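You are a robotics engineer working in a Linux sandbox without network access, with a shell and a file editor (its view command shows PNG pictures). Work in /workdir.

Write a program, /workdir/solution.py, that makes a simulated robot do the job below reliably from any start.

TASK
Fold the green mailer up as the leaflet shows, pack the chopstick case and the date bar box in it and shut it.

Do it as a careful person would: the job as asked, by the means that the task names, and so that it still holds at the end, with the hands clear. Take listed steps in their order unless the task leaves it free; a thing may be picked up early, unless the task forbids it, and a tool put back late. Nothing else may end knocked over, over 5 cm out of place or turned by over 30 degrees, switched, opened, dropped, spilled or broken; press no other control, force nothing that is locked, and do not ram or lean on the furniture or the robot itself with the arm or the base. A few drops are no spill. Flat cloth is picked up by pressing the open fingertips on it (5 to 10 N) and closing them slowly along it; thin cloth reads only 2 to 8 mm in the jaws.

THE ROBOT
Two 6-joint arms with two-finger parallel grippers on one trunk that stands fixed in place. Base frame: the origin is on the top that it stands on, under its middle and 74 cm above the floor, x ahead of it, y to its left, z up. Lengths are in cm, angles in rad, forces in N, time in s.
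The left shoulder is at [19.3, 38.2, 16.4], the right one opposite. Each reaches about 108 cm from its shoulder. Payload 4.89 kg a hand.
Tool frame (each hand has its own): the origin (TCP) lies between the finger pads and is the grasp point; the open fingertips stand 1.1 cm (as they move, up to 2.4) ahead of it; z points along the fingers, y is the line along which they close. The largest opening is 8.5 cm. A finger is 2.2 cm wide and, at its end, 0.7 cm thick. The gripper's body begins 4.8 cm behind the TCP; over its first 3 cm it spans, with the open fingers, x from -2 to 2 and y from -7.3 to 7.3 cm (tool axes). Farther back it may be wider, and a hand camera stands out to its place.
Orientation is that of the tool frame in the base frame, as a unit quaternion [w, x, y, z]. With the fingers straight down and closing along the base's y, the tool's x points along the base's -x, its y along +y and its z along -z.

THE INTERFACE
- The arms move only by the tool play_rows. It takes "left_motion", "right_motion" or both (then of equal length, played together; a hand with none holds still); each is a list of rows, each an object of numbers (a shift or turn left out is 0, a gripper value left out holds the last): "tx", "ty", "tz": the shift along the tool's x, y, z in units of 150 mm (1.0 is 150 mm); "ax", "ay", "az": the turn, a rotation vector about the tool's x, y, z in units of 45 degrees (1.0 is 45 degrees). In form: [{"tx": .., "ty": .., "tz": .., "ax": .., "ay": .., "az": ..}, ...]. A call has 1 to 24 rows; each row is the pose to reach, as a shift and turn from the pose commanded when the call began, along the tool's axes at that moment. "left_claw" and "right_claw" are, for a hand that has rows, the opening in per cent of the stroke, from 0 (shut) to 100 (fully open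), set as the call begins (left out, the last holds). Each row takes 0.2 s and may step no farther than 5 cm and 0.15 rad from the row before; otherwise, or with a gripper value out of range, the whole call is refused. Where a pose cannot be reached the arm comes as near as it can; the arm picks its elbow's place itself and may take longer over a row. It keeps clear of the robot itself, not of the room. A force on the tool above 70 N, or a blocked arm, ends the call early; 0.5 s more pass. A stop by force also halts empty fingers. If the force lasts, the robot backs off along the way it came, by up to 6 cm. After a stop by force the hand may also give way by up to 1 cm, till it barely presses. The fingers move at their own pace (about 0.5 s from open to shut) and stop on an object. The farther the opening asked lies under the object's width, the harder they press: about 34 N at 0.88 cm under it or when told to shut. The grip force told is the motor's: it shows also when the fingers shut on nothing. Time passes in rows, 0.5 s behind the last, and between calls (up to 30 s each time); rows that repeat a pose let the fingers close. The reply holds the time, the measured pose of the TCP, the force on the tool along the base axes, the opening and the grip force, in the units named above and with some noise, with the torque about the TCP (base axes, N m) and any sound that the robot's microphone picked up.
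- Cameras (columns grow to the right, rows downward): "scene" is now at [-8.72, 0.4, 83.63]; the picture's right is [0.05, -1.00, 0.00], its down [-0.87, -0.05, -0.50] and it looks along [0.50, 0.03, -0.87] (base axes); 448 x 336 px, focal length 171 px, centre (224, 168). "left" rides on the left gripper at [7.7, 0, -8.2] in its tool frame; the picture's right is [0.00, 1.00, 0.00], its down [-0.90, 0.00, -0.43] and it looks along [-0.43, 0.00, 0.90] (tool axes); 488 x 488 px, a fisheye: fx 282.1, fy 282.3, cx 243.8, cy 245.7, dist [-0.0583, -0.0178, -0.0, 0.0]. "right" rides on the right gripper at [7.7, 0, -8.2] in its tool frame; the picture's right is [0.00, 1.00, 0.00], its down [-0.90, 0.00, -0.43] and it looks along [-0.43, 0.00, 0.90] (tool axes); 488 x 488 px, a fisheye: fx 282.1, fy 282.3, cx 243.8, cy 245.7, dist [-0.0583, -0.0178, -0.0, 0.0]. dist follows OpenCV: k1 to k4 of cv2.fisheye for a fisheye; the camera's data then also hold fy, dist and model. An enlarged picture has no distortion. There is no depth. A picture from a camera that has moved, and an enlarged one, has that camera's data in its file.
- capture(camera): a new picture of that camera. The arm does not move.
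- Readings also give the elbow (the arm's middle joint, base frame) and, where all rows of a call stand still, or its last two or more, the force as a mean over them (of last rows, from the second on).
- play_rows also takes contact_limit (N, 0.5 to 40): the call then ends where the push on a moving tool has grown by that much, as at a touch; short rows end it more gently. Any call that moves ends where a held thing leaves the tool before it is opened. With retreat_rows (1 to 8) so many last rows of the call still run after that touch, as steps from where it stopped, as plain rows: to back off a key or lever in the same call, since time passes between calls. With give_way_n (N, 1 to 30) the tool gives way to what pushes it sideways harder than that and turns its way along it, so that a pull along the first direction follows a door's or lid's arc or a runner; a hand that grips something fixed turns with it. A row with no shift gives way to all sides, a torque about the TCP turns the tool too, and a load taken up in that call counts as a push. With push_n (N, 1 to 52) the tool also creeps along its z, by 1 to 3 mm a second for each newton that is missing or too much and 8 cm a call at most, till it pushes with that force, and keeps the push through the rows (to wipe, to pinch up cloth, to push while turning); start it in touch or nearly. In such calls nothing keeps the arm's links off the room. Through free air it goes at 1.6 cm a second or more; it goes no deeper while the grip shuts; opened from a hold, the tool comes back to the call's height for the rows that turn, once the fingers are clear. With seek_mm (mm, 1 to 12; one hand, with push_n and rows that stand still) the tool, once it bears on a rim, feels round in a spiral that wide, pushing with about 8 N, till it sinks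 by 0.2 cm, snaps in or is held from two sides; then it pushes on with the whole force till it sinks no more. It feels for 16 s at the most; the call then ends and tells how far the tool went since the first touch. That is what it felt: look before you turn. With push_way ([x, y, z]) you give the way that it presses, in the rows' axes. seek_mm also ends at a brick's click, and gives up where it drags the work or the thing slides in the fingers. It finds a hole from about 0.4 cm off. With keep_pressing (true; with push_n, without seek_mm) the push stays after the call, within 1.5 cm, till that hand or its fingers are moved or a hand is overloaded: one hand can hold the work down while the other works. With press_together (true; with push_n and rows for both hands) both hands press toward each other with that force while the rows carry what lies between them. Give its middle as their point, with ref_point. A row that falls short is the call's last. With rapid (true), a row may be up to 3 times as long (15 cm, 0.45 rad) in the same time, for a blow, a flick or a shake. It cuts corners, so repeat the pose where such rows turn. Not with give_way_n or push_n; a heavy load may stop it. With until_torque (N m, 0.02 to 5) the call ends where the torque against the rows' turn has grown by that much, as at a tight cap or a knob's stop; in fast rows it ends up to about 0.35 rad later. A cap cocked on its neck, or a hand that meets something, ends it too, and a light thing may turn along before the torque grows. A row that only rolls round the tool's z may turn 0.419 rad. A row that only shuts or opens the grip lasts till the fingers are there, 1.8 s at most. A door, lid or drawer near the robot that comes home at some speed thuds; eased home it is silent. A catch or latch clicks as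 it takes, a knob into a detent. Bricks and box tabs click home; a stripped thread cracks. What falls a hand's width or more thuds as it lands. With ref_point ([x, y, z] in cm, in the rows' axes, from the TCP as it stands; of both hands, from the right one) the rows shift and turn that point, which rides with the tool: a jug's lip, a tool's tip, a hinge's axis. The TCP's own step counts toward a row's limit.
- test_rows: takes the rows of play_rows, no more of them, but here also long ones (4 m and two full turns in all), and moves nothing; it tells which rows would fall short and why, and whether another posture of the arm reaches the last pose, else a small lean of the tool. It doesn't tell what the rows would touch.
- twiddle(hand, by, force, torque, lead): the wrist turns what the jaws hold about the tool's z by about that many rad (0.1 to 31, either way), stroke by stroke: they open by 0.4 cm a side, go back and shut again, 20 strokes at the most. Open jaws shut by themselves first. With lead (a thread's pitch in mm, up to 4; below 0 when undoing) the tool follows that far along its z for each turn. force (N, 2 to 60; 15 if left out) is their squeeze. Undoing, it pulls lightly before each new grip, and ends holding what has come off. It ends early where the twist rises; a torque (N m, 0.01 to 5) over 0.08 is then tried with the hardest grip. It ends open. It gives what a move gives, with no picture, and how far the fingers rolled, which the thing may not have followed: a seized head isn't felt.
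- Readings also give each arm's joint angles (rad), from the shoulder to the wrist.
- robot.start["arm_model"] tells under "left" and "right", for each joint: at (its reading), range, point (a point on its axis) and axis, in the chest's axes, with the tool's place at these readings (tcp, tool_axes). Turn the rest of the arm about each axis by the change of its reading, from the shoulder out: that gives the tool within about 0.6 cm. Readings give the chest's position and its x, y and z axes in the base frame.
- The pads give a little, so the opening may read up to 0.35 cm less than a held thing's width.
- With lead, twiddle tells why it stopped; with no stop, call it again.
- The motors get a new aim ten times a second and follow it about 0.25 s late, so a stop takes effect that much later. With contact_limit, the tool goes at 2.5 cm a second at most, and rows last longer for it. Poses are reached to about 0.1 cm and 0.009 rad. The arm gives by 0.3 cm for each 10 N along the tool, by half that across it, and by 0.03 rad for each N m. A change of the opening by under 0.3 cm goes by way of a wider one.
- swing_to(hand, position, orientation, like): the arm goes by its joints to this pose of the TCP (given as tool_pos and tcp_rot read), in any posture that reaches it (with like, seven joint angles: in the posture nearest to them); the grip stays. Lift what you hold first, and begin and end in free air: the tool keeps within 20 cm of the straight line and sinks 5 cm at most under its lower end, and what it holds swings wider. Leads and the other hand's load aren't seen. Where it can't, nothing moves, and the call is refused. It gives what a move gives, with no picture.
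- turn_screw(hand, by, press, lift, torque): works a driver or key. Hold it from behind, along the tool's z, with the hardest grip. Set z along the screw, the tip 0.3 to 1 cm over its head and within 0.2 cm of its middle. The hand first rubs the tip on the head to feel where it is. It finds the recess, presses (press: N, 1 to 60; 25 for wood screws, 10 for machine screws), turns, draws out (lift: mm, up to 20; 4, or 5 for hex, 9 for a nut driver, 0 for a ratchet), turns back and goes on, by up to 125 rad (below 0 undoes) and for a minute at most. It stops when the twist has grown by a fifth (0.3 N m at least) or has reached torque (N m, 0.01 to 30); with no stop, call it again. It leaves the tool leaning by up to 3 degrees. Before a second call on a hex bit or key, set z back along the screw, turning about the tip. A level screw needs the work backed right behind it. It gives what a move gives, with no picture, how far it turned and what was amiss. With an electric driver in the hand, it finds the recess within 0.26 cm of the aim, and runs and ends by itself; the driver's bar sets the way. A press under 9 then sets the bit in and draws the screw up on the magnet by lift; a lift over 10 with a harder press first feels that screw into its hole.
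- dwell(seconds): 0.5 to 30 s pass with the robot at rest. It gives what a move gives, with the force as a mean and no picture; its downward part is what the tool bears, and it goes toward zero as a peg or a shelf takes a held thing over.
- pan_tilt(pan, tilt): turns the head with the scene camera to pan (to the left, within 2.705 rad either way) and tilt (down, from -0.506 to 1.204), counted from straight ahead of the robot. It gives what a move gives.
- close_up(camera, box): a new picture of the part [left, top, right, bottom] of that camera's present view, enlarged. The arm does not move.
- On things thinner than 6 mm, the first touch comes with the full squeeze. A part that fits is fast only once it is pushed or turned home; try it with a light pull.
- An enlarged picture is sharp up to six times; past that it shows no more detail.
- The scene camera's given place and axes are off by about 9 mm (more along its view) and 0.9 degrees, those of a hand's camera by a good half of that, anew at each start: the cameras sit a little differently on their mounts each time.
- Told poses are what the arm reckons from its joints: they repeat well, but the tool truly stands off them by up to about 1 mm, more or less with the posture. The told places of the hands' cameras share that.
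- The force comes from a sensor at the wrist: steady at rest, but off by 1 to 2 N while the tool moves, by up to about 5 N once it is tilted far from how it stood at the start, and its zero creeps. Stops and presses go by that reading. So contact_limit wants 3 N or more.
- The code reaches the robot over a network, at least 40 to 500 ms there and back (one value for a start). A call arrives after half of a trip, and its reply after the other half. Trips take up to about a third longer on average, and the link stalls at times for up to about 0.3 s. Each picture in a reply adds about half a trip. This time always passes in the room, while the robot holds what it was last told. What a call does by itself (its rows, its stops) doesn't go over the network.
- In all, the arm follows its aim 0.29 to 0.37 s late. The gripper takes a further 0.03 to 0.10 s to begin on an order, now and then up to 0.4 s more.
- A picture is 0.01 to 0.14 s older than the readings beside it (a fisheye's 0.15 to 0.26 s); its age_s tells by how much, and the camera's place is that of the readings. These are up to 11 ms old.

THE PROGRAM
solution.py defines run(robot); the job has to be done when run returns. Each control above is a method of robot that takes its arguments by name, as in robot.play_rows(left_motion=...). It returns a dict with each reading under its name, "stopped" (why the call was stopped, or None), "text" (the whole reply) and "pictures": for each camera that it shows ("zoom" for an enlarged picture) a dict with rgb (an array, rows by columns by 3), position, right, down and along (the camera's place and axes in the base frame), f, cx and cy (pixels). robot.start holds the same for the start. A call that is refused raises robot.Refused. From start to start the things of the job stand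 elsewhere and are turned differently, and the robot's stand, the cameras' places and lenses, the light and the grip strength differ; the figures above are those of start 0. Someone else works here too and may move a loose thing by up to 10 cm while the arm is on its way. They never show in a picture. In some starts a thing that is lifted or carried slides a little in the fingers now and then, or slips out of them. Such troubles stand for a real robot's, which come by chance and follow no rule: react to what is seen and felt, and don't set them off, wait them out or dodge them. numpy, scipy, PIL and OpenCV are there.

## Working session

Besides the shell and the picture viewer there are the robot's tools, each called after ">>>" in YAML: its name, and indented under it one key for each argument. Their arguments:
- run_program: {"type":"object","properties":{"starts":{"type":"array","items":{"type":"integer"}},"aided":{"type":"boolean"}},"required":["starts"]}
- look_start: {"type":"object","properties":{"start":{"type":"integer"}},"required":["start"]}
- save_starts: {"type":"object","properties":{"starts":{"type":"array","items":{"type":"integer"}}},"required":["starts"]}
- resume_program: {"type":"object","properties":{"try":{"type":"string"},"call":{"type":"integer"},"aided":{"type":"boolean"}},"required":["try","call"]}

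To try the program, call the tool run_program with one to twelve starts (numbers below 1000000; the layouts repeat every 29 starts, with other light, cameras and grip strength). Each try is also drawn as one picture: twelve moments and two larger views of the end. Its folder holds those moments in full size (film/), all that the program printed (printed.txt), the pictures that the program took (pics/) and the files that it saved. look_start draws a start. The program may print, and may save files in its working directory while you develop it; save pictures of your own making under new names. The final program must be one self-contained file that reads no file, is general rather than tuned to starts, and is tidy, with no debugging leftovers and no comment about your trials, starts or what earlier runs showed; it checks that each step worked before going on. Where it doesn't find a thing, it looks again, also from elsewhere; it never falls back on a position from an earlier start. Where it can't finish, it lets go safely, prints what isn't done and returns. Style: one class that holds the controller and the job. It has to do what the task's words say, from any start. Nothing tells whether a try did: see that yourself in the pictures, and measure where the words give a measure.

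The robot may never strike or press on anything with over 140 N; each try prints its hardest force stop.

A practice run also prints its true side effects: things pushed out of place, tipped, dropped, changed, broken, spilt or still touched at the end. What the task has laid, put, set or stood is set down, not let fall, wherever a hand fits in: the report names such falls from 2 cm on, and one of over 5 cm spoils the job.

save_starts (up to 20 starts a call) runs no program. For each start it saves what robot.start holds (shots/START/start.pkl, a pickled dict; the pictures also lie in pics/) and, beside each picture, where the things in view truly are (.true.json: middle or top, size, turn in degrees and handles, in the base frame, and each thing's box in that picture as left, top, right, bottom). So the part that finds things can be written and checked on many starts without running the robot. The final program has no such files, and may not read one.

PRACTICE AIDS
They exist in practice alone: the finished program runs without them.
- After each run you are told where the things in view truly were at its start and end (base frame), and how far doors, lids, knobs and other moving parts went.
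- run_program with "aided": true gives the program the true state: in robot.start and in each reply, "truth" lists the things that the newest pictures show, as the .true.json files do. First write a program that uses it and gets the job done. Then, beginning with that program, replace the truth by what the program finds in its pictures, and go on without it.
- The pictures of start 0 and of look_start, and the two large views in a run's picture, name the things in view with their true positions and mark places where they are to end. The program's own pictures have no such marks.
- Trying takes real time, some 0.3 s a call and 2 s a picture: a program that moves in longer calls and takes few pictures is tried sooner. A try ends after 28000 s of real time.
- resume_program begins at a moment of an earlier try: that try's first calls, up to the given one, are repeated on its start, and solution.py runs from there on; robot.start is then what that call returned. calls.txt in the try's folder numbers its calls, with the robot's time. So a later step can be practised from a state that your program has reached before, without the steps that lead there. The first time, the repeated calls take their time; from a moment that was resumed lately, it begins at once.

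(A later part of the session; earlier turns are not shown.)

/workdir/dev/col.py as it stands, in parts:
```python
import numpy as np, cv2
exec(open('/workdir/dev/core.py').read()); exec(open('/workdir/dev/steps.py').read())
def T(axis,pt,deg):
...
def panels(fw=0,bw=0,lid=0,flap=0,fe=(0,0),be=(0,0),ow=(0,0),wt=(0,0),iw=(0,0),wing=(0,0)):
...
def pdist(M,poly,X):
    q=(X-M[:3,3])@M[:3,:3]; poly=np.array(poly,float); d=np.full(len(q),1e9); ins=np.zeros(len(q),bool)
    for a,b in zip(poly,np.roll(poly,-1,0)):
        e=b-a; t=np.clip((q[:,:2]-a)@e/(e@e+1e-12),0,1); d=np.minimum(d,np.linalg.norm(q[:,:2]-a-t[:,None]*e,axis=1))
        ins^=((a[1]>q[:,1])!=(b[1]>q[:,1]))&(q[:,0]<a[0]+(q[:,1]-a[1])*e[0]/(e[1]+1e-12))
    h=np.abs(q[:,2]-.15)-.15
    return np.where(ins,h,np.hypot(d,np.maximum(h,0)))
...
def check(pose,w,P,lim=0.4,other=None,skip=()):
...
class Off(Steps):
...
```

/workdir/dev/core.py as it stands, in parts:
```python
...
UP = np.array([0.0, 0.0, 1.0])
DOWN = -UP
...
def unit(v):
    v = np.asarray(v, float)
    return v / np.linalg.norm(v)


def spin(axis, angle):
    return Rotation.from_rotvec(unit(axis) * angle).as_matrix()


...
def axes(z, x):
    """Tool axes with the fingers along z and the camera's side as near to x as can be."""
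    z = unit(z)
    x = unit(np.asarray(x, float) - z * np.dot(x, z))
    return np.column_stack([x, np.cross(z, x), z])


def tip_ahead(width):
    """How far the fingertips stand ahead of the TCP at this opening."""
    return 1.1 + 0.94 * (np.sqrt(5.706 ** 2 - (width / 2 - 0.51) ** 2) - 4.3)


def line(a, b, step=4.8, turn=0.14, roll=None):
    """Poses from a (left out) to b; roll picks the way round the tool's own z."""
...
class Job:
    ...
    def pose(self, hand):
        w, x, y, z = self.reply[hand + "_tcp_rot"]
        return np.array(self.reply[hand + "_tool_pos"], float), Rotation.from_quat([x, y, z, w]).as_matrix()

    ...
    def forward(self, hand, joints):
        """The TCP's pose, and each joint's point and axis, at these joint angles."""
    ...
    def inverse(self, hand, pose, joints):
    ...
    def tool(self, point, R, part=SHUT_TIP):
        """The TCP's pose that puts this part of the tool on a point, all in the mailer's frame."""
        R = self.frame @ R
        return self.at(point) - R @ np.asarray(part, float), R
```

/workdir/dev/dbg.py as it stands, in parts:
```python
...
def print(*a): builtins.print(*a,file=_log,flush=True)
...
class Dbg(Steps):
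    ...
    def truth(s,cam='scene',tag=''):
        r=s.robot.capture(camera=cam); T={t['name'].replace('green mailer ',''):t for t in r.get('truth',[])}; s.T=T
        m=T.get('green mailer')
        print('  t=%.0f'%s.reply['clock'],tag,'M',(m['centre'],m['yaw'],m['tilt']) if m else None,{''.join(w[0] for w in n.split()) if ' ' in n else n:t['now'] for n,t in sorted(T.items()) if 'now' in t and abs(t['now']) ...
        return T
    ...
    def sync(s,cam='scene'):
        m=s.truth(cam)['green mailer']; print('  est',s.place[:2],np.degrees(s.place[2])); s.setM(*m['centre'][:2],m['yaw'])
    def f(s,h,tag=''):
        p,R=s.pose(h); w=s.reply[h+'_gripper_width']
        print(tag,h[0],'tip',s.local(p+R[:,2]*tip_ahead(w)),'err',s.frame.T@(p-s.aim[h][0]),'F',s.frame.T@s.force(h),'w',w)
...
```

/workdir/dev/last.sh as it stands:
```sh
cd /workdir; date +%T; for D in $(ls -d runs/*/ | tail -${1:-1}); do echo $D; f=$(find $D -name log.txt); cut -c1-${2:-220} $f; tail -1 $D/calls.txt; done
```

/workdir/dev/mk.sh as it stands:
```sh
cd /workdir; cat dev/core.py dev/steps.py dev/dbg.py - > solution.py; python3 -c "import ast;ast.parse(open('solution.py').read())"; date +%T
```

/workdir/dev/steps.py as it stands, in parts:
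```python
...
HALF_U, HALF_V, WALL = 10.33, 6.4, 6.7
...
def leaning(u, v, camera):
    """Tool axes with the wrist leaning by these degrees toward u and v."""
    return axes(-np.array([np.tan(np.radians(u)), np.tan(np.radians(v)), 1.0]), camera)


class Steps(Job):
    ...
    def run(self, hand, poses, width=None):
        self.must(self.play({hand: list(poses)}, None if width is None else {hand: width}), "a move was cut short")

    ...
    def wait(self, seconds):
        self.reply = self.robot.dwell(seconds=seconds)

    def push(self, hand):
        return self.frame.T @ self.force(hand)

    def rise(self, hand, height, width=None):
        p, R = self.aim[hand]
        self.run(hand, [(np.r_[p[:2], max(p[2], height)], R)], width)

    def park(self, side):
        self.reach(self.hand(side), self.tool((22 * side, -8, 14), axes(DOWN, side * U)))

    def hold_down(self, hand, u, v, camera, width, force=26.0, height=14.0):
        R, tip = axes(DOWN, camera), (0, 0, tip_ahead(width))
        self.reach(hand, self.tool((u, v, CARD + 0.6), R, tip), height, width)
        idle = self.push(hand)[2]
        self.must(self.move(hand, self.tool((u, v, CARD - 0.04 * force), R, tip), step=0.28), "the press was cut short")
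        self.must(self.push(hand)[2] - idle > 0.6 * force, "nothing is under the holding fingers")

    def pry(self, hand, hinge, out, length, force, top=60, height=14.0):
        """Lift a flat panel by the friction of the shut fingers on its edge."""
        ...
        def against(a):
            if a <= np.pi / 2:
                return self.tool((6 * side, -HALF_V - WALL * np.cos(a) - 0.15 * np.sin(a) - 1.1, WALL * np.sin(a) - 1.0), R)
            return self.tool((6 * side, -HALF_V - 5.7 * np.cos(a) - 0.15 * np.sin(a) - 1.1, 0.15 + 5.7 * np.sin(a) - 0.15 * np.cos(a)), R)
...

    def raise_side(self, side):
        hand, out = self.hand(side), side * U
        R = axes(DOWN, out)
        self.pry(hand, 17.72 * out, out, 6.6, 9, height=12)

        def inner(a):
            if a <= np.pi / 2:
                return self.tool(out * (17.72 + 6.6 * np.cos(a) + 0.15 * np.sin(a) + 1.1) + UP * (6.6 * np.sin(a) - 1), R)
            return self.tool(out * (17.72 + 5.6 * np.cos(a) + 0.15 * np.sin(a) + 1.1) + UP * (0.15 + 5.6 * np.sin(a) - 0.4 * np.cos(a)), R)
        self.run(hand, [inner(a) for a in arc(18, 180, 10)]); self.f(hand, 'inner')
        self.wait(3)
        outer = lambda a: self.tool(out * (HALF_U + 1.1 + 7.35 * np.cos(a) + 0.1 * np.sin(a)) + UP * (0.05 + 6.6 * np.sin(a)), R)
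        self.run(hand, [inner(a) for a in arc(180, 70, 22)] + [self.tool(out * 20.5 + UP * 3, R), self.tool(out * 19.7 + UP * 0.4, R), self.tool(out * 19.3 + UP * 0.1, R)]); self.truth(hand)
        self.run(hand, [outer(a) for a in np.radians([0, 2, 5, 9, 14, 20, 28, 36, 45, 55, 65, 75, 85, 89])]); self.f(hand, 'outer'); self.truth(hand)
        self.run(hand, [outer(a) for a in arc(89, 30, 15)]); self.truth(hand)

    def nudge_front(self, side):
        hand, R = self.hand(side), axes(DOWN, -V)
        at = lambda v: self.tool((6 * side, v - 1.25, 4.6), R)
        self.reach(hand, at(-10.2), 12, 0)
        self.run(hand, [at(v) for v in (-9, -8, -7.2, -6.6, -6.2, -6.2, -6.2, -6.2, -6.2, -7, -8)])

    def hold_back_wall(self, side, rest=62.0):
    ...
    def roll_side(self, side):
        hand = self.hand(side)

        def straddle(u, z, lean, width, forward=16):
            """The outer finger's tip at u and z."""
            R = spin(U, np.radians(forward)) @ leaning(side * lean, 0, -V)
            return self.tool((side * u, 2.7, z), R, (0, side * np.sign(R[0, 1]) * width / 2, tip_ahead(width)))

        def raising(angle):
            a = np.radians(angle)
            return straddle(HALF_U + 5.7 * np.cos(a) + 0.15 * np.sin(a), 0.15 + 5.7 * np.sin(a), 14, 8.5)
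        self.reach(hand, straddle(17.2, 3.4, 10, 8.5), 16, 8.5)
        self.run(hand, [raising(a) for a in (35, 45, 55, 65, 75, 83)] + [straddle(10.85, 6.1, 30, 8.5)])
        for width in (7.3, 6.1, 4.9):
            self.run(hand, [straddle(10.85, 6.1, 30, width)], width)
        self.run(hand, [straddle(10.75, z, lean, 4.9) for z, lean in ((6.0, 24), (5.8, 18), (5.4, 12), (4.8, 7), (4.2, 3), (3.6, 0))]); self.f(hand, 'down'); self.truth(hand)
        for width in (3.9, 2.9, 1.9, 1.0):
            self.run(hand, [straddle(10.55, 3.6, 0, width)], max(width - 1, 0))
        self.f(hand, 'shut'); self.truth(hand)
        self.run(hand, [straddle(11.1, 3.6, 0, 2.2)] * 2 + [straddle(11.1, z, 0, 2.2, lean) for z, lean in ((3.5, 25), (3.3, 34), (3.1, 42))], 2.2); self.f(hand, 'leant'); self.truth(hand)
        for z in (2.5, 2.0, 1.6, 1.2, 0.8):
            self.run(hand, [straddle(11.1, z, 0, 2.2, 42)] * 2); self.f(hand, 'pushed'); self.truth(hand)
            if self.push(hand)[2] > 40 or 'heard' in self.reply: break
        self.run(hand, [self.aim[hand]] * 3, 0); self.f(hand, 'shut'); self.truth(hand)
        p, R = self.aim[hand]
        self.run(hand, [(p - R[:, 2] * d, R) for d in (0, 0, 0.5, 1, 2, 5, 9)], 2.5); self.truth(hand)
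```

```bash
cd /workdir && bash dev/last.sh 1 220
```

```text
15:36:06
runs/030_start0/
  t=221  M ([29.9, -0.1, 0.2], 90.0, 0) {'bw': 62.5, 'fw': 83.5, 'lbe': 86.1, 'lfe': 92.0, 'rbe': 86.9, 'rfe': 92.1, 'riw': 87.0, 'rwt': 10.9}
  est [0. 0.] 0.0
STOP stopped in row 3 (right hand): the held thing left the tool; the commanded pose is now the measured one
ear pinched r tip [-10.03   2.93   2.15] err [-0.03  0.    0.  ] F [0.7 0.3 0. ] w 0.29
ear up r tip [-9.99  2.42  0.45] err [ 0.01 -0.17  0.76] F [-3.4  1.6 21.3] w 0.32
  t=231  M ([29.6, 0.0, 0.2], 91.0, 0) {'bw': 87.8, 'fw': 83.3, 'lbe': 89.3, 'lfe': 91.9, 'rfe': 92.1, 'riw': 86.9, 'rwt': 10.9}
down l tip [8.3  2.68 3.62] err [ 0.01 -0.02  0.02] F [0.6 0.6 0.6] w 4.9
  t=243  M ([29.7, 0.0, 0.2], 91.0, 0) {'bw': 88.0, 'lbe': 89.2, 'lfe': 91.9, 'rfe': 90.3, 'riw': 120.2, 'rlw': 1.2, 'row': 88.0, 'rwt': 14.5}
shut l tip [10.03  2.65  3.54] err [-0.03 -0.04 -0.06] F [-0.2  0.6 -1.6] w 0.94
  t=249  M ([29.7, 0.0, 0.2], 91.0, 0) {'bw': 88.1, 'lbe': 89.2, 'lfe': 91.9, 'rfe': 90.0, 'riw': 122.4, 'rlw': 1.2, 'row': 90.4, 'rwt': 57.0}
leant l tip [9.94 2.67 3.14] err [-0.05 -0.03  0.04] F [-2.  -0.1  1.6] w 2.2
  t=252  M ([29.7, 0.0, 0.2], 91.0, 0) {'bw': 88.0, 'lbe': 89.2, 'lfe': 91.9, 'rfe': 89.9, 'riw': 125.1, 'rlw': 1.2, 'row': 90.4, 'rwt': 43.6}
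pushed l tip [9.89 2.62 2.73] err [-0.1  -0.06  0.25] F [-0.3  1.5 10.1] w 2.2
  t=253  M ([29.7, 0.0, 0.2], 91.0, 0) {'bw': 88.1, 'lbe': 89.2, 'lfe': 91.9, 'rfe': 89.9, 'riw': 123.9, 'rlw': 1.2, 'row': 90.3, 'rwt': 45.6}
pushed l tip [9.9  2.51 2.5 ] err [-0.09 -0.14  0.54] F [-2.2  4.4 19.6] w 2.2
  t=254  M ([29.7, 0.0, 0.2], 91.0, 0) {'bw': 88.1, 'lbe': 89.2, 'lfe': 91.9, 'rfe': 89.5, 'riw': 113.0, 'rlw': 1.2, 'row': 89.7, 'rwt': 57.4}
pushed l tip [9.84 2.48 2.28] err [-0.15 -0.15  0.74] F [-3.1  5.7 26.8] w 2.2
  t=256  M ([29.7, 0.0, 0.2], 91.0, 0) {'bw': 88.1, 'lbe': 89.2, 'lfe': 91.9, 'rfe': 89.5, 'riw': 94.1, 'rlw': 1.2, 'row': 89.2, 'rwt': 76.6}
pushed l tip [9.81 2.39 2.17] err [-0.18 -0.22  1.05] F [-0.8  6.2 38.2] w 2.2
  t=257  M ([29.7, 0.0, 0.2], 91.0, 0) {'bw': 88.1, 'lbe': 89.2, 'lfe': 91.9, 'rfe': 89.5, 'riw': 93.9, 'rlw': 1.2, 'row': 89.2, 'rwt': 76.8}
pushed l tip [9.84 2.28 2.06] err [-0.15 -0.3   1.36] F [-3.6  8.4 48.5] w 2.2
  t=258  M ([29.7, 0.0, 0.2], 91.0, 0) {'bw': 88.1, 'lbe': 89.2, 'lfe': 91.9, 'rfe': 89.4, 'riw': 93.6, 'rlw': 1.2, 'row': 89.2, 'rwt': 77.0}
shut l tip [9.76 2.27 2.06] err [-0.2  -0.32  1.38] F [-1.1  8.2 49.8] w 1.66
  t=260  M ([29.7, 0.0, 0.2], 91.0, 0) {'bw': 88.1, 'lbe': 89.2, 'lfe': 91.9, 'rfe': 89.8, 'riw': 99.1, 'rlw': 1.2, 'row': 89.5, 'rwt': 73.6}
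  t=262  M ([30.0, 0.1, 0.2], 89.0, 0) {'bw': 88.1, 'fw': 83.5, 'lbe': 89.0, 'lfe': 91.9, 'rfe': 88.5, 'riw': 86.7, 'row': 83.9, 'rwt': 40.4}
  t=272  M ([29.9, 0.1, 0.2], 90.0, 0) {'fw': 83.4, 'lbe': 89.0, 'lfe': 91.8, 'rfe': 85.9, 'riw': 77.2, 'rlw': 1.2, 'row': 49.6, 'rwt': 35.9}
  est [29.9 -0.1] 90.0
  t=277  M ([29.9, 0.1, 0.2], 90.0, 0) {'bw': 71.5, 'fw': 83.4, 'lbe': 89.0, 'lfe': 91.8, 'rfe': 85.9, 'riw': 77.2, 'rlw': 1.2, 'row': 49.6, 'rwt': 35.9}
pried off 0.02 r tip [-22.2   -0.02   5.7 ] err [-0.26 -0.02  0.34] F [-8.3  3.5 10.4] w 0.0
inner r tip [-13.18  -0.01   0.63] err [ 0.03 -0.01  0.08] F [ 1.6 -0.4  2.4] w 0.0
  t=299  M ([29.9, 0.1, 0.2], 90.0, 0) {'bw': 71.3, 'fw': 83.4, 'lbe': 89.0, 'lfe': 91.8, 'liw': 89.3, 'lwt': 11.2, 'rfe': 85.9, 'riw': 77.2, 'row': 49.6, 'rwt': 35.9}
outer r tip [-11.6    0.03   7.44] err [0.04 0.03 0.79] F [-2.2  6.9 21.1] w 0.0
  t=303  M ([29.9, 0.1, 0.2], 90.0, 0) {'bw': 71.3, 'fw': 83.4, 'lbe': 89.0, 'lfe': 91.8, 'liw': 89.0, 'low': 87.7, 'lwt': 12.7, 'rfe': 85.9, 'riw': 77.2, 'row': 49.6, 'rwt': 35.9}
  t=305  M ([29.9, 0.1, 0.2], 90.0, 0) {'bw': 71.2, 'fw': 83.4, 'lbe': 89.0, 'lfe': 91.8, 'liw': 89.2, 'low': 26.5, 'lwt': 12.8, 'rfe': 85.9, 'riw': 77.2, 'row': 49.6, 'rwt': 35.9}
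down r tip [-7.38  2.41  5.72] err [ 0.82 -0.2   1.94] F [17.  10.7 53.2] w 5.9
  t=317  M ([29.9, 0.1, 0.2], 90.0, 0) {'bw': 72.5, 'fw': 82.8, 'lbe': 102.1, 'lfe': 125.4, 'liw': 100.8, 'low': 93.4, 'lwt': 4.6, 'rbe': 89.5, 'rfe': 85.9, 'riw': 77.2, 'row': 49.5}
STOP stopped in row 1 (right hand): the held thing left the tool; the commanded pose is now the measured one
STOP stopped in row 1 (right hand): the force on the tool passed its limit at 84 N (the readings are from after the
  ?? stops so far 1, the hardest at 84 N
FAILED a move was cut short
 l tip [ 4.42 -0.18  0.34] err [-0.09 -0.18  1.  ] F [-0.   0.2  0.1] w 4.0
 r tip [-7.74  2.    6.73] err [0. 0. 0.] F [-4.   0.1 15.9] w 2.92
  t=320  M ([30.1, 1.1, 0.2], 91.0, 0) {'bw': 72.7, 'fw': 83.7, 'lbe': 98.5, 'lfe': 122.4, 'liw': 105.4, 'low': 92.7, 'lwt': 1.4, 'rbe': 89.3, 'rfe': 85.9, 'riw': 77.3, 'row': 49.0}
178 320.5 s capture
```

```bash
cd /workdir && python3 - <<'E'
s=open('/workdir/dev/steps.py').read()
i=s.index("        self.run(hand, [straddle(11.1, 3.6, 0, 2.2)] * 2")
s=s[:i]+'''        self.run(hand, [straddle(10.9, 3.6, 0, 1.8)] * 2 + [straddle(10.9, z, 0, 1.8, lean) for z, lean in ((3.5, 25), (3.3, 34), (3.1, 42))], 1.8)
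        self.run(hand, [straddle(10.5, 3.1, 0, 1, 42)] * 3, 0.9); self.f(hand, 'leant'); self.truth(hand)
        for z in (2.5, 2.0, 1.6, 1.2, 0.8):
            self.run(hand, [straddle(10.5, z, 0, 1, 42)] * 2); self.f(hand, 'pushed'); self.truth(hand)
            if self.push(hand)[2] > 40 or 'heard' in self.reply: break
        for w in (1.4, 0, 1.4):
            if 'heard' in self.reply: break
            self.run(hand, [self.aim[hand]] * 3, w); self.f(hand, 'w'); self.truth(hand)
        p, R = self.aim[hand]
        self.run(hand, [(p - R[:, 2] * d, R) for d in (0, 0, 0.5, 1, 2, 5, 9)], 2.5); self.truth(hand)
'''
i=s.index("    def raise_side"); j=s.index("    def nudge_front")
s=s[:i]+'''    def against(self, hinge, out, length, angle):
        """The shut fingers, upright, against a panel that stands at this angle."""
        a = np.radians(angle)
        r, z = (length * np.cos(a), length * np.sin(a) - 1) if angle <= 90 else ((length - 1) * np.cos(a), 0.15 + (length - 1) * np.sin(a) - 0.4 * np.cos(a))
        return self.tool(np.asarray(hinge, float) + out * (r + 0.15 * np.sin(a) + 1.1) + UP * z, axes(DOWN, out))

    def raise_side(self, side):
        hand, out = self.hand(side), side * U
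        self.pry(hand, 17.72 * out, out, 6.6, 9, height=12)
        inner = lambda angle: self.against(17.72 * out, out, 6.6, angle)
        self.run(hand, [inner(a) for a in np.linspace(18, 180, 18)])
        self.wait(3)
        self.run(hand, [inner(a) for a in np.linspace(180, 70, 6)])
        self.pry(hand, HALF_U * out, out, 7.5, 7, height=0)
        outer = lambda angle: self.against(HALF_U * out, out, 7.4, angle)
        self.run(hand, [outer(a) for a in np.linspace(20, 89, 8)]); self.f(hand, 'outer'); self.truth(hand)
        self.wait(2)
        self.run(hand, [self.tool(out * 19 + UP * 6.5, axes(DOWN, out))]); self.truth(hand)

'''+s[j:]
open('/workdir/dev/steps.py','w').write(s)
E
bash dev/mk.sh <<'E'
def main(b,robot):
    b.sync()
    b.hold_back_wall(-1)
    b.roll_side(1); b.park(1)
    if b.T['right wall top']['now']<70: return
    b.run('right',[b.aim['right']]*2,2.5); b.rise('right',14); b.park(-1); b.sync()
    b.hold_down('left',4.5,0,U,4,24); b.truth()
    b.raise_side(-1); b.roll_side(-1); b.park(-1); b.park(1); b.truth()
E
```

```text
15:37:06
```

>>> resume_program:
  try: "026_start0"
  call: 107
  aided: true

```text
start 0: the program ran to its end; ended at 284 s after 49 calls; force stops 0; side effects: parcel is still touched; parcel flap is still touched; picture: runs/031_start0/film.png
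truly, at the start (base frame, cm): green mailer middle [25.3, 2.1, 0.2], turned 79.0 degrees; chopstick case middle [20.5, -36.6, 1.0], turned 145.0 degrees; green mailer inside top [24.9, 2.2, 0.3], turned 79.0 degrees; date bar box middle [19.1, 33.5, 1.0], turned 45.0 degrees; green mailer left front ear middle [32.4, -12.4, 0.2], turned to -0.0 degrees (shut 90.0, open 0.0); green mailer front wall middle [34.9, 0.3, 0.2], turned to 0.0 degrees (shut 90.0, open 0.0)
truly, at the end (base frame, cm): green mailer middle [29.5, -0.5, 0.2], turned 91.0 degrees; chopstick case middle [20.5, -36.6, 1.0], turned 145.0 degrees; date bar box middle [19.1, 33.5, 1.0], turned 45.0 degrees; green mailer left inner wall middle [29.9, -21.5, 0.2], turned to -0.0 degrees (shut 90.0, open 0.0); green mailer right inner wall middle [29.3, 9.1, 3.6], turned to 92.7 degrees (shut 90.0, open 0.0); green mailer right outer wall middle [29.3, 9.9, 3.5], turned to 89.6 degrees (shut 90.0, open 0.0); green mailer right front ear middle [33.1, 9.6, 3.6], turned to 89.5 degrees (shut 90.0, open 0.0); green mailer left wall top middle [29.8, -17.9, 0.2], turned to 0.0 degrees (shut 90.0, open 0.0); green mailer right wall top middle [29.3, 9.5, 6.9], turned to 86.7 degrees (shut 90.0, open 0.0); green mailer front wall middle [36.2, -0.4, 3.5], turned to 84.4 degrees (shut 90.0, open 0.0); green mailer back wall middle [23.0, -0.6, 3.5], turned to 88.0 degrees (shut 90.0, open 0.0); green mailer left outer wall middle [29.8, -14.2, 0.2], turned to 0.2 degrees (shut 90.0, open 0.0); green mailer lid middle [22.4, -0.6, 13.1], turned to -1.8 degrees (shut 90.0, open 0.0); green mailer left back ear middle [26.0, -10.6, 3.5], turned to 89.4 degrees (shut 90.0, open 0.0); green mailer left front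 ear middle [33.5, -10.3, 3.6], turned to 91.8 degrees (shut 90.0, open 0.0); green mailer right lid wing middle [22.3, 11.1, 13.2], turned to 1.2 degrees (shut 90.0, open 0.0)
truly, parts that move: green mailer left front ear turns from 90 (shut) to 0 (open) degrees: -0 at the start, -0 to 92 on the way, 91.8 at the end; green mailer front wall turns from 90 (shut) to 0 (open) degrees: 0 at the start, 0 to 84.4 on the way, 84.4 at the end; green mailer left back ear turns from 90 (shut) to 0 (open) degrees: 86.1 at the start, 86.1 to 89.7 on the way, 89.4 at the end; green mailer left outer wall turns from 90 (shut) to 0 (open) degrees: 0.4 at the start, 0 to 0.4 on the way, 0.2 at the end; green mailer back wall turns from 90 (shut) to 0 (open) degrees: 62.5 at the start, 62.5 to 88.7 on the way, 88 at the end; green mailer left wall top turns from 90 (shut) to 0 (open) degrees: -0 at the start, -0 to -0 on the way, 0 at the end; green mailer right inner wall turns from 90 (shut) to 0 (open) degrees: 87 at the start, 86.9 to 132.3 on the way, 92.7 at the end; green mailer right wall top turns from 90 (shut) to 0 (open) degrees: 10.9 at the start, 10.9 to 86.7 on the way, 86.7 at the end
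```

```bash
cd /workdir && bash dev/last.sh 1 220
```

```text
15:39:43
runs/031_start0/
  t=221  M ([29.9, -0.1, 0.2], 90.0, 0) {'bw': 62.5, 'fw': 83.5, 'lbe': 86.1, 'lfe': 92.0, 'rbe': 86.9, 'riw': 87.0, 'rwt': 10.9}
  est [0. 0.] 0.0
STOP stopped in row 3 (right hand): the held thing left the tool; the commanded pose is now the measured one
ear pinched r tip [-10.04   2.91   2.21] err [-0.04 -0.02  0.06] F [0.6 0.5 0.1] w 0.29
ear up r tip [-9.97  2.4   0.43] err [ 0.03 -0.18  0.74] F [-3.6  2.5 23.4] w 0.29
  t=231  M ([29.6, 0.0, 0.2], 91.0, 0) {'bw': 88.5, 'fw': 83.3, 'lbe': 89.4, 'lfe': 91.9, 'riw': 86.9, 'rlw': 1.2, 'rwt': 10.9}
down l tip [8.29 2.69 3.64] err [ 0.   -0.    0.04] F [ 1.  -0.4  0.7] w 4.9
  t=243  M ([29.6, 0.0, 0.2], 91.0, 0) {'bw': 88.6, 'lbe': 89.4, 'lfe': 91.9, 'rfe': 90.3, 'riw': 120.0, 'rlw': 1.2, 'row': 88.1, 'rwt': 14.4}
shut l tip [10.01  2.66  3.57] err [-0.04 -0.02 -0.03] F [ 0.1 -0.5 -1.2] w 0.94
  t=250  M ([29.6, -0.1, 0.2], 91.0, 0) {'bw': 88.7, 'lbe': 89.4, 'lfe': 91.9, 'rfe': 90.0, 'riw': 122.3, 'rlw': 1.2, 'row': 90.4, 'rwt': 57.1}
leant l tip [9.97 2.71 3.14] err [-0.03  0.01  0.04] F [-0.7  0.1  1.4] w 1.12
  t=253  M ([29.6, 0.0, 0.2], 91.0, 0) {'bw': 88.7, 'lbe': 89.4, 'lfe': 91.9, 'rfe': 90.0, 'riw': 122.7, 'rlw': 1.2, 'row': 90.4, 'rwt': 53.9}
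pushed l tip [10.01  2.66  2.72] err [ 0.01 -0.04  0.22] F [0.7 0.5 9. ] w 1.08
  t=255  M ([29.6, 0.0, 0.2], 91.0, 0) {'bw': 88.7, 'lbe': 89.4, 'lfe': 91.9, 'rfe': 90.0, 'riw': 121.1, 'rlw': 1.2, 'row': 90.4, 'rwt': 56.8}
pushed l tip [10.03  2.55  2.51] err [ 0.02 -0.11  0.54] F [ 4.9  5.2 20.9] w 1.01
  t=256  M ([29.6, 0.0, 0.2], 91.0, 0) {'bw': 88.7, 'lbe': 89.4, 'lfe': 91.9, 'rfe': 90.0, 'riw': 118.2, 'rlw': 1.2, 'row': 90.4, 'rwt': 60.4}
pushed l tip [10.03  2.47  2.35] err [ 0.02 -0.17  0.8 ] F [ 3.   5.7 29.5] w 1.04
  t=257  M ([29.6, 0.0, 0.2], 91.0, 0) {'bw': 88.7, 'lbe': 89.3, 'lfe': 91.9, 'rfe': 89.7, 'riw': 109.4, 'rlw': 1.2, 'row': 89.9, 'rwt': 69.3}
STOP stopped in row 2 (left hand): the held thing left the tool; the commanded pose is now the measured one
  !! heard click, click
pushed l tip [10.    2.53  2.21] err [-0.01 -0.12  1.05] F [ 3.4  8.5 44.4] w 1.04
  t=260  M ([29.6, 0.0, 0.2], 91.0, 0) {'bw': 88.3, 'lbe': 89.2, 'lfe': 91.9, 'rfe': 89.6, 'riw': 97.9, 'rlw': 1.2, 'row': 89.8, 'rwt': 82.4}
  t=262  M ([29.8, -0.1, 0.2], 90.0, 0) {'bw': 88.2, 'fw': 84.4, 'lbe': 89.7, 'lfe': 91.9, 'rfe': 89.5, 'riw': 92.7, 'row': 89.6, 'rwt': 86.7}
  t=272  M ([29.7, -0.1, 0.2], 90.0, 0) {'fw': 84.4, 'lbe': 89.4, 'lfe': 91.9, 'rfe': 89.5, 'riw': 92.7, 'rlw': 1.2, 'row': 89.6, 'rwt': 86.7}
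  est [29.9 -0.1] 90.0
  ?? the left forearm leant on something, up to 27 N 
  t=276  M ([29.5, -0.5, 0.2], 91.0, 0) {'bw': 88.1, 'fw': 84.4, 'lbe': 89.4, 'lfe': 91.8, 'lid': -2.0, 'rfe': 89.5, 'riw': 92.7, 'rlw': 1.2, 'row': 89.6, 'rwt': 86.7}
FAILED the panel's edge was not felt
 l tip [ 4.45 -0.06  0.27] err [-0.04 -0.09  0.89] F [ 4.2  0.8 25.8] w 4.28
 r tip [-23.79  -0.27   0.72] err [ 0.03 -0.25  0.77] F [-0.2 -0.   0.3] w 0.0
  t=284  M ([29.5, -0.5, 0.2], 91.0, 0) {'bw': 88.0, 'fw': 84.4, 'lbe': 89.4, 'lfe': 91.8, 'lid': -1.8, 'rfe': 89.5, 'riw': 92.7, 'row': 89.6, 'rwt': 86.7}
156 284.1 s capture
```

```bash
cd /workdir && cat >> dev/col.py <<'E'
    def arm(s,hand,pose,P,place=(30,0,90)):
        "least distance of the wrist links (r 4) to the panels"
        Z=spin(UP,np.radians(place[2])); o=np.array([*place[:2],0]); W=(Z@pose[0]+o,Z@pose[1])
        q=np.array([0.4,0.1,0,2.0,2.1,1.571,0.4-1.571]); cur=s.forward(hand,q)[:2]
        for p in line(cur,W): q=s.inverse(hand,p,q)
        p,R,pts,ax=s.forward(hand,q); k=pts[6]-R[:,2]*10
        a=unit(pts[5]-pts[4]); c=unit(k-pts[5])
        X=np.vstack([np.linspace(pts[4]-2*a,pts[5],12),np.linspace(pts[5]-c,k+c,10),np.linspace(k-R[:,2]*2,pts[6],10),np.linspace(pts[4],pts[3],20)])
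        mast=np.linalg.norm(np.vstack([X,p])[:,:2],axis=1).min()
        X=(X-o)@Z; d,n=min((pdist(M,poly,X).min()-4,n) for n,(M,poly) in P.items())
        return 'arm/%s %.1f mast %.0f'%(n,d,mast)
E
cat > tmp/e2.py <<'E'
import sys; sys.path.insert(0,'/workdir/dev')
from col import *
b=Off()
box=dict(fw=85,bw=88,be=(90,90),fe=(90,90),ow=(90,90),wt=(87,87),iw=(93,93))
P=panels(**box)
print('holder',b.arm('left',b.tool((4.5,0,.3),axes(DOWN,U),(0,0,tip_ahead(4))),P))
print('roll',b.arm('left',b.tool((10,2.7,3.6),leaning(0,-16,-V)),P))
for cam in (U,-U):
 for lu in (-30,-20,-10,0,10,20,25,30):
  for u,v,w in ((0,-.3,5.1),):
    p=b.tool((u,v,1.0),leaning(lu,0,cam),(0,0,tip_ahead(w))); print(cam[0],lu,(u,v,w),b.q('left',p),b.arm('left',p,P),check(p,w,P,.6,skip=('pad/base',)))
E
python3 tmp/e2.py
```

```text
holder arm/flap -1.3 mast 24
roll arm/wing+ 4.8 mast 30
1.0 -30 (0, -0.3, 5.1) q6  -33 m 24.0 arm/flap -0.8 mast 25 cpl/fw 0.16, cpl/bw 0.40, cpl/lid 0.01, box/ow- 0.44, box/wt- 0.21, box/iw- 0.38
1.0 -20 (0, -0.3, 5.1) q6  -37 m 22.6 arm/flap -0.7 mast 24 cpl/fw 0.34, cpl/bw 0.56, cpl/lid 0.04
1.0 -10 (0, -0.3, 5.1) q6  -42 m 20.6 arm/flap -1.2 mast 23 cpl/fw 0.44, cpl/lid 0.07
1.0 0 (0, -0.3, 5.1) q6  -46 m 18.1 arm/flap -2.2 mast 24 cpl/fw 0.52, cpl/lid 0.08
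1.0 10 (0, -0.3, 5.1) q6  -50 m 15.3 arm/flap -1.7 mast 25 cpl/fw 0.44, cpl/lid 0.07
1.0 20 (0, -0.3, 5.1) q6  -54 m 12.3 arm/flap 0.4 mast 26 cpl/fw 0.34, cpl/bw 0.56, cpl/lid 0.04
1.0 25 (0, -0.3, 5.1) q6  -56 m 10.8 arm/flap 1.9 mast 27 cpl/fw 0.25, cpl/bw 0.49, cpl/lid 0.03
1.0 30 (0, -0.3, 5.1) q6  -57 m  9.3 arm/wing+ 1.2 mast 28 cpl/fw 0.16, cpl/bw 0.40, cpl/lid 0.01
-1.0 -30 (0, -0.3, 5.1) q6 -213 m 24.0 arm/flap -0.8 mast 25 cpl/fw 0.16, cpl/bw 0.40, cpl/lid 0.01
-1.0 -20 (0, -0.3, 5.1) q6 -217 m 22.6 arm/flap -0.7 mast 24 cpl/fw 0.34, cpl/bw 0.56, cpl/lid 0.04
-1.0 -10 (0, -0.3, 5.1) q6 -222 m 20.6 arm/flap -1.2 mast 23 cpl/fw 0.44, cpl/lid 0.07
-1.0 0 (0, -0.3, 5.1) q6 -226 m 18.1 arm/flap -2.2 mast 24 cpl/fw 0.52, cpl/lid 0.08
-1.0 10 (0, -0.3, 5.1) q6 -230 m 15.3 arm/flap -1.7 mast 25 cpl/fw 0.44, cpl/lid 0.07
-1.0 20 (0, -0.3, 5.1) q6 -234 m 12.3 arm/flap 0.4 mast 26 cpl/fw 0.34, cpl/bw 0.56, cpl/lid 0.04
-1.0 25 (0, -0.3, 5.1) q6 -235 m 10.8 arm/flap 1.8 mast 27 cpl/fw 0.25, cpl/bw 0.49, cpl/lid 0.03
-1.0 30 (0, -0.3, 5.1) q6 -237 m  9.3 arm/wing+ 1.3 mast 28 cpl/fw 0.16, cpl/bw 0.40, cpl/lid 0.01, box/ow+ 0.44, box/wt+ 0.21, box/iw+ 0.38
```

```bash
cd /workdir; ls; ls dev tmp | head -80; cat dev/core.py
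```

```text
dev
pics
runs
shots
solution.py
start0
tmp
dev:
col.py
core.py
dbg.py
ear.py
last.sh
lib0.py
mk.sh
steps.py
vis.py

tmp:
e1.py
e2.py
e3.py
e4.py
e5.py
g.png
m.png
mont.py
reachD.pkl
import cv2
import numpy as np
from scipy.optimize import least_squares
from scipy.spatial.transform import Rotation

HANDS = ("left", "right")
UP = np.array([0.0, 0.0, 1.0])
DOWN = -UP
STROKE = 8.5
CLEAR_OF_FOOT = 34.0
SHUT_TIP = np.array([0.0, 0.0, 2.4])


def unit(v):
    v = np.asarray(v, float)
    return v / np.linalg.norm(v)


def spin(axis, angle):
    return Rotation.from_rotvec(unit(axis) * angle).as_matrix()


def rotvec(R):
    return Rotation.from_matrix(R).as_rotvec()


def axes(z, x):
    """Tool axes with the fingers along z and the camera's side as near to x as can be."""
    z = unit(z)
    x = unit(np.asarray(x, float) - z * np.dot(x, z))
    return np.column_stack([x, np.cross(z, x), z])


def tip_ahead(width):
    """How far the fingertips stand ahead of the TCP at this opening."""
    return 1.1 + 0.94 * (np.sqrt(5.706 ** 2 - (width / 2 - 0.51) ** 2) - 4.3)


def line(a, b, step=4.8, turn=0.14, roll=None):
    """Poses from a (left out) to b; roll picks the way round the tool's own z."""
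    tilt = np.cross(a[1][:, 2], b[1][:, 2])
    size = np.arctan2(np.linalg.norm(tilt), a[1][:, 2] @ b[1][:, 2])
    tilt = tilt / (np.linalg.norm(tilt) + 1e-12) * size
    rest = (Rotation.from_rotvec(tilt).as_matrix() @ a[1]).T @ b[1]
    twist = np.arctan2(rest[1, 0], rest[0, 0])
    if roll:
        twist -= 2 * np.pi * np.sign(twist)
    n = int(max(1, np.ceil(max(np.linalg.norm(b[0] - a[0]) / step, np.hypot(size, twist) / turn) - 1e-6)))
    return [(a[0] + (b[0] - a[0]) * t, Rotation.from_rotvec(tilt * t).as_matrix() @ a[1] @ spin(UP, twist * t))
            for t in np.arange(1, n + 1) / n]


class Job:
    def __init__(self, robot):
        self.robot = robot
        self.reply = robot.start
        self.model = robot.start.get("arm_model")
        self.chest = np.array(robot.start["chest position"], float)
        self.aim = {h: self.pose(h) for h in HANDS}
        self.place = np.zeros(3)

    # ---- the arms

    def pose(self, hand):
        w, x, y, z = self.reply[hand + "_tcp_rot"]
        return np.array(self.reply[hand + "_tool_pos"], float), Rotation.from_quat([x, y, z, w]).as_matrix()

    def force(self, hand):
        return np.array(self.reply[hand + "_contact_force"], float)

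    def forward(self, hand, joints):
        """The TCP's pose, and each joint's point and axis, at these joint angles."""
        m = self.model[hand]
        R, t, points, ways = np.eye(3), self.chest.copy(), [], []
        for angle, at, point, axis in zip(joints, m["at"], np.array(m["point"]), np.array(m["axis"])):
            points.append(R @ point + t)
            ways.append(R @ axis)
            if axis.any():
                turn = cv2.Rodrigues(unit(axis) * (angle - at))[0]
                R, t = R @ turn, t + R @ (point - turn @ point)
        return R @ m["tcp"] + t, R @ np.array(m["tool_axes"]).T, np.array(points), np.array(ways)

    def inverse(self, hand, pose, joints):
        joints = np.array(joints, float)
        for _ in range(12):
            p, R, points, ways = self.forward(hand, joints)
            miss = np.r_[pose[0] - p, 30 * rotvec(pose[1] @ R.T)]
            if np.linalg.norm(miss) < 0.05:
                break
            J = np.hstack([np.cross(ways, p - points), 30 * ways]).T
            joints += np.clip(J.T @ np.linalg.solve(J @ J.T + 0.3 * np.eye(6), miss), -0.4, 0.4)
        return joints

    def route(self, hand, stops, step=4.8):
        """Poses through these stops, rolling the way that the wrist's range allows."""
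        path, last, joints = [], self.aim[hand], self.reply[hand + "_joint angles"]
        for stop in stops:
            options = []
            for roll in (False, True):
                leg, q = line(last, stop, step, roll=roll), joints
                for pose in leg:
                    q = self.inverse(hand, pose, q)
                options.append((abs(q[6]), leg, q))
                if abs(q[6]) < 2.95:
                    break
            _, leg, joints = min(options, key=lambda o: o[0])
            path, last = path + leg, stop
        return path

    def rows(self, hand, poses):
        p0, R0 = self.aim[hand]
        keys = ("tx", "ty", "tz", "ax", "ay", "az")
        return [dict(zip(keys, map(float, np.r_[R0.T @ (p - p0) / 15, rotvec(R0.T @ R) / (np.pi / 4)])))
                for p, R in poses]

    def play(self, paths, widths=None, **options):
        """Play paths (hand: poses) together. False if a stop or the arm's reach ended them."""
        todo = {}
        for hand, path in paths.items():
            todo[hand], last = [], self.aim[hand]
            for pose in path:
                todo[hand] += line(last, pose, 4.95, 0.148)
                last = pose
        count = max(map(len, todo.values()))
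        todo = {h: p + p[-1:] * (count - len(p)) for h, p in todo.items()}
        claws = {h + "_claw": float(np.clip(100 * w / STROKE, 0, 100)) for h, w in (widths or {}).items()}
        while count:
            n = min(count, 20 if count > 24 else 24)
            while any(np.linalg.norm(rotvec(self.aim[h][1].T @ R)) > 2.9 for h in todo for _, R in todo[h][:n]):
                n -= 1
            motion = {h + "_motion": self.rows(h, p[:n]) for h, p in todo.items()}
            self.reply = self.robot.play_rows(**motion, **claws, **options)
            stopped = self.reply["stopped"]
            short = [h for h in todo if any(k.startswith(h + " hand out of reach") for k in self.reply)]
            self.note(stopped, short)
            for h in todo:
                self.aim[h] = self.pose(h) if stopped or h in short else todo[h][n - 1]
            if stopped and "left the tool" in stopped:
                near = lambda h: min(range(n), key=lambda k: np.linalg.norm(todo[h][k][0] - self.aim[h][0]))
                return self.play({h: p[min(near(h) + 1, count - 1):] for h, p in todo.items()}, **options)
            if stopped or short:
                return False
            todo, count, claws = {h: p[n:] for h, p in todo.items()}, count - n, {}
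        return True

    def move(self, hand, *stops, width=None, step=4.8, **options):
        return self.play({hand: self.route(hand, stops, step)}, None if width is None else {hand: width}, **options)

    def over(self, hand, pose, height):
        """Poses that go up to a height, round the arm's own foot and down to this pose."""
        foot = np.array(self.model[hand]["point"][0][:2]) + self.chest[:2]
        ends = [(np.r_[p[:2], max(p[2], height)], R) for p, R in (self.aim[hand], pose)]
        rise = self.route(hand, ends[:1]) if ends[0][0][2] > self.aim[hand][0][2] else []
        across = self.route(hand, ends)[max(len(rise), 1):]
        radii = [np.linalg.norm(p[:2] - foot) for p, _ in ends]
        for k, (p, R) in enumerate(across):
            least = min(np.interp(k + 1, [0, len(across)], radii), CLEAR_OF_FOOT)
            out = p[:2] - foot
            across[k] = np.r_[foot + unit(out) * max(np.linalg.norm(out), least), p[2]], R
        return rise + across + (line(ends[1], pose) if ends[1][0][2] > pose[0][2] else [])

    def hop(self, hand, pose, height=14.0, width=None):
        return self.play({hand: self.over(hand, pose, height)}, None if width is None else {hand: width})

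    def note(self, stopped, short):
        pass

    # ---- the mailer's frame: u along its length, v toward the lid, z up from the table

    @property
    def frame(self):
        return spin(UP, self.place[2])

    def at(self, point):
        return np.r_[self.place[:2], 0.0] + self.frame @ np.asarray(point, float)

    def local(self, point):
        return self.frame.T @ (point - np.r_[self.place[:2], 0.0])

    def tool(self, point, R, part=SHUT_TIP):
        """The TCP's pose that puts this part of the tool on a point, all in the mailer's frame."""
        R = self.frame @ R
        return self.at(point) - R @ np.asarray(part, float), R
```

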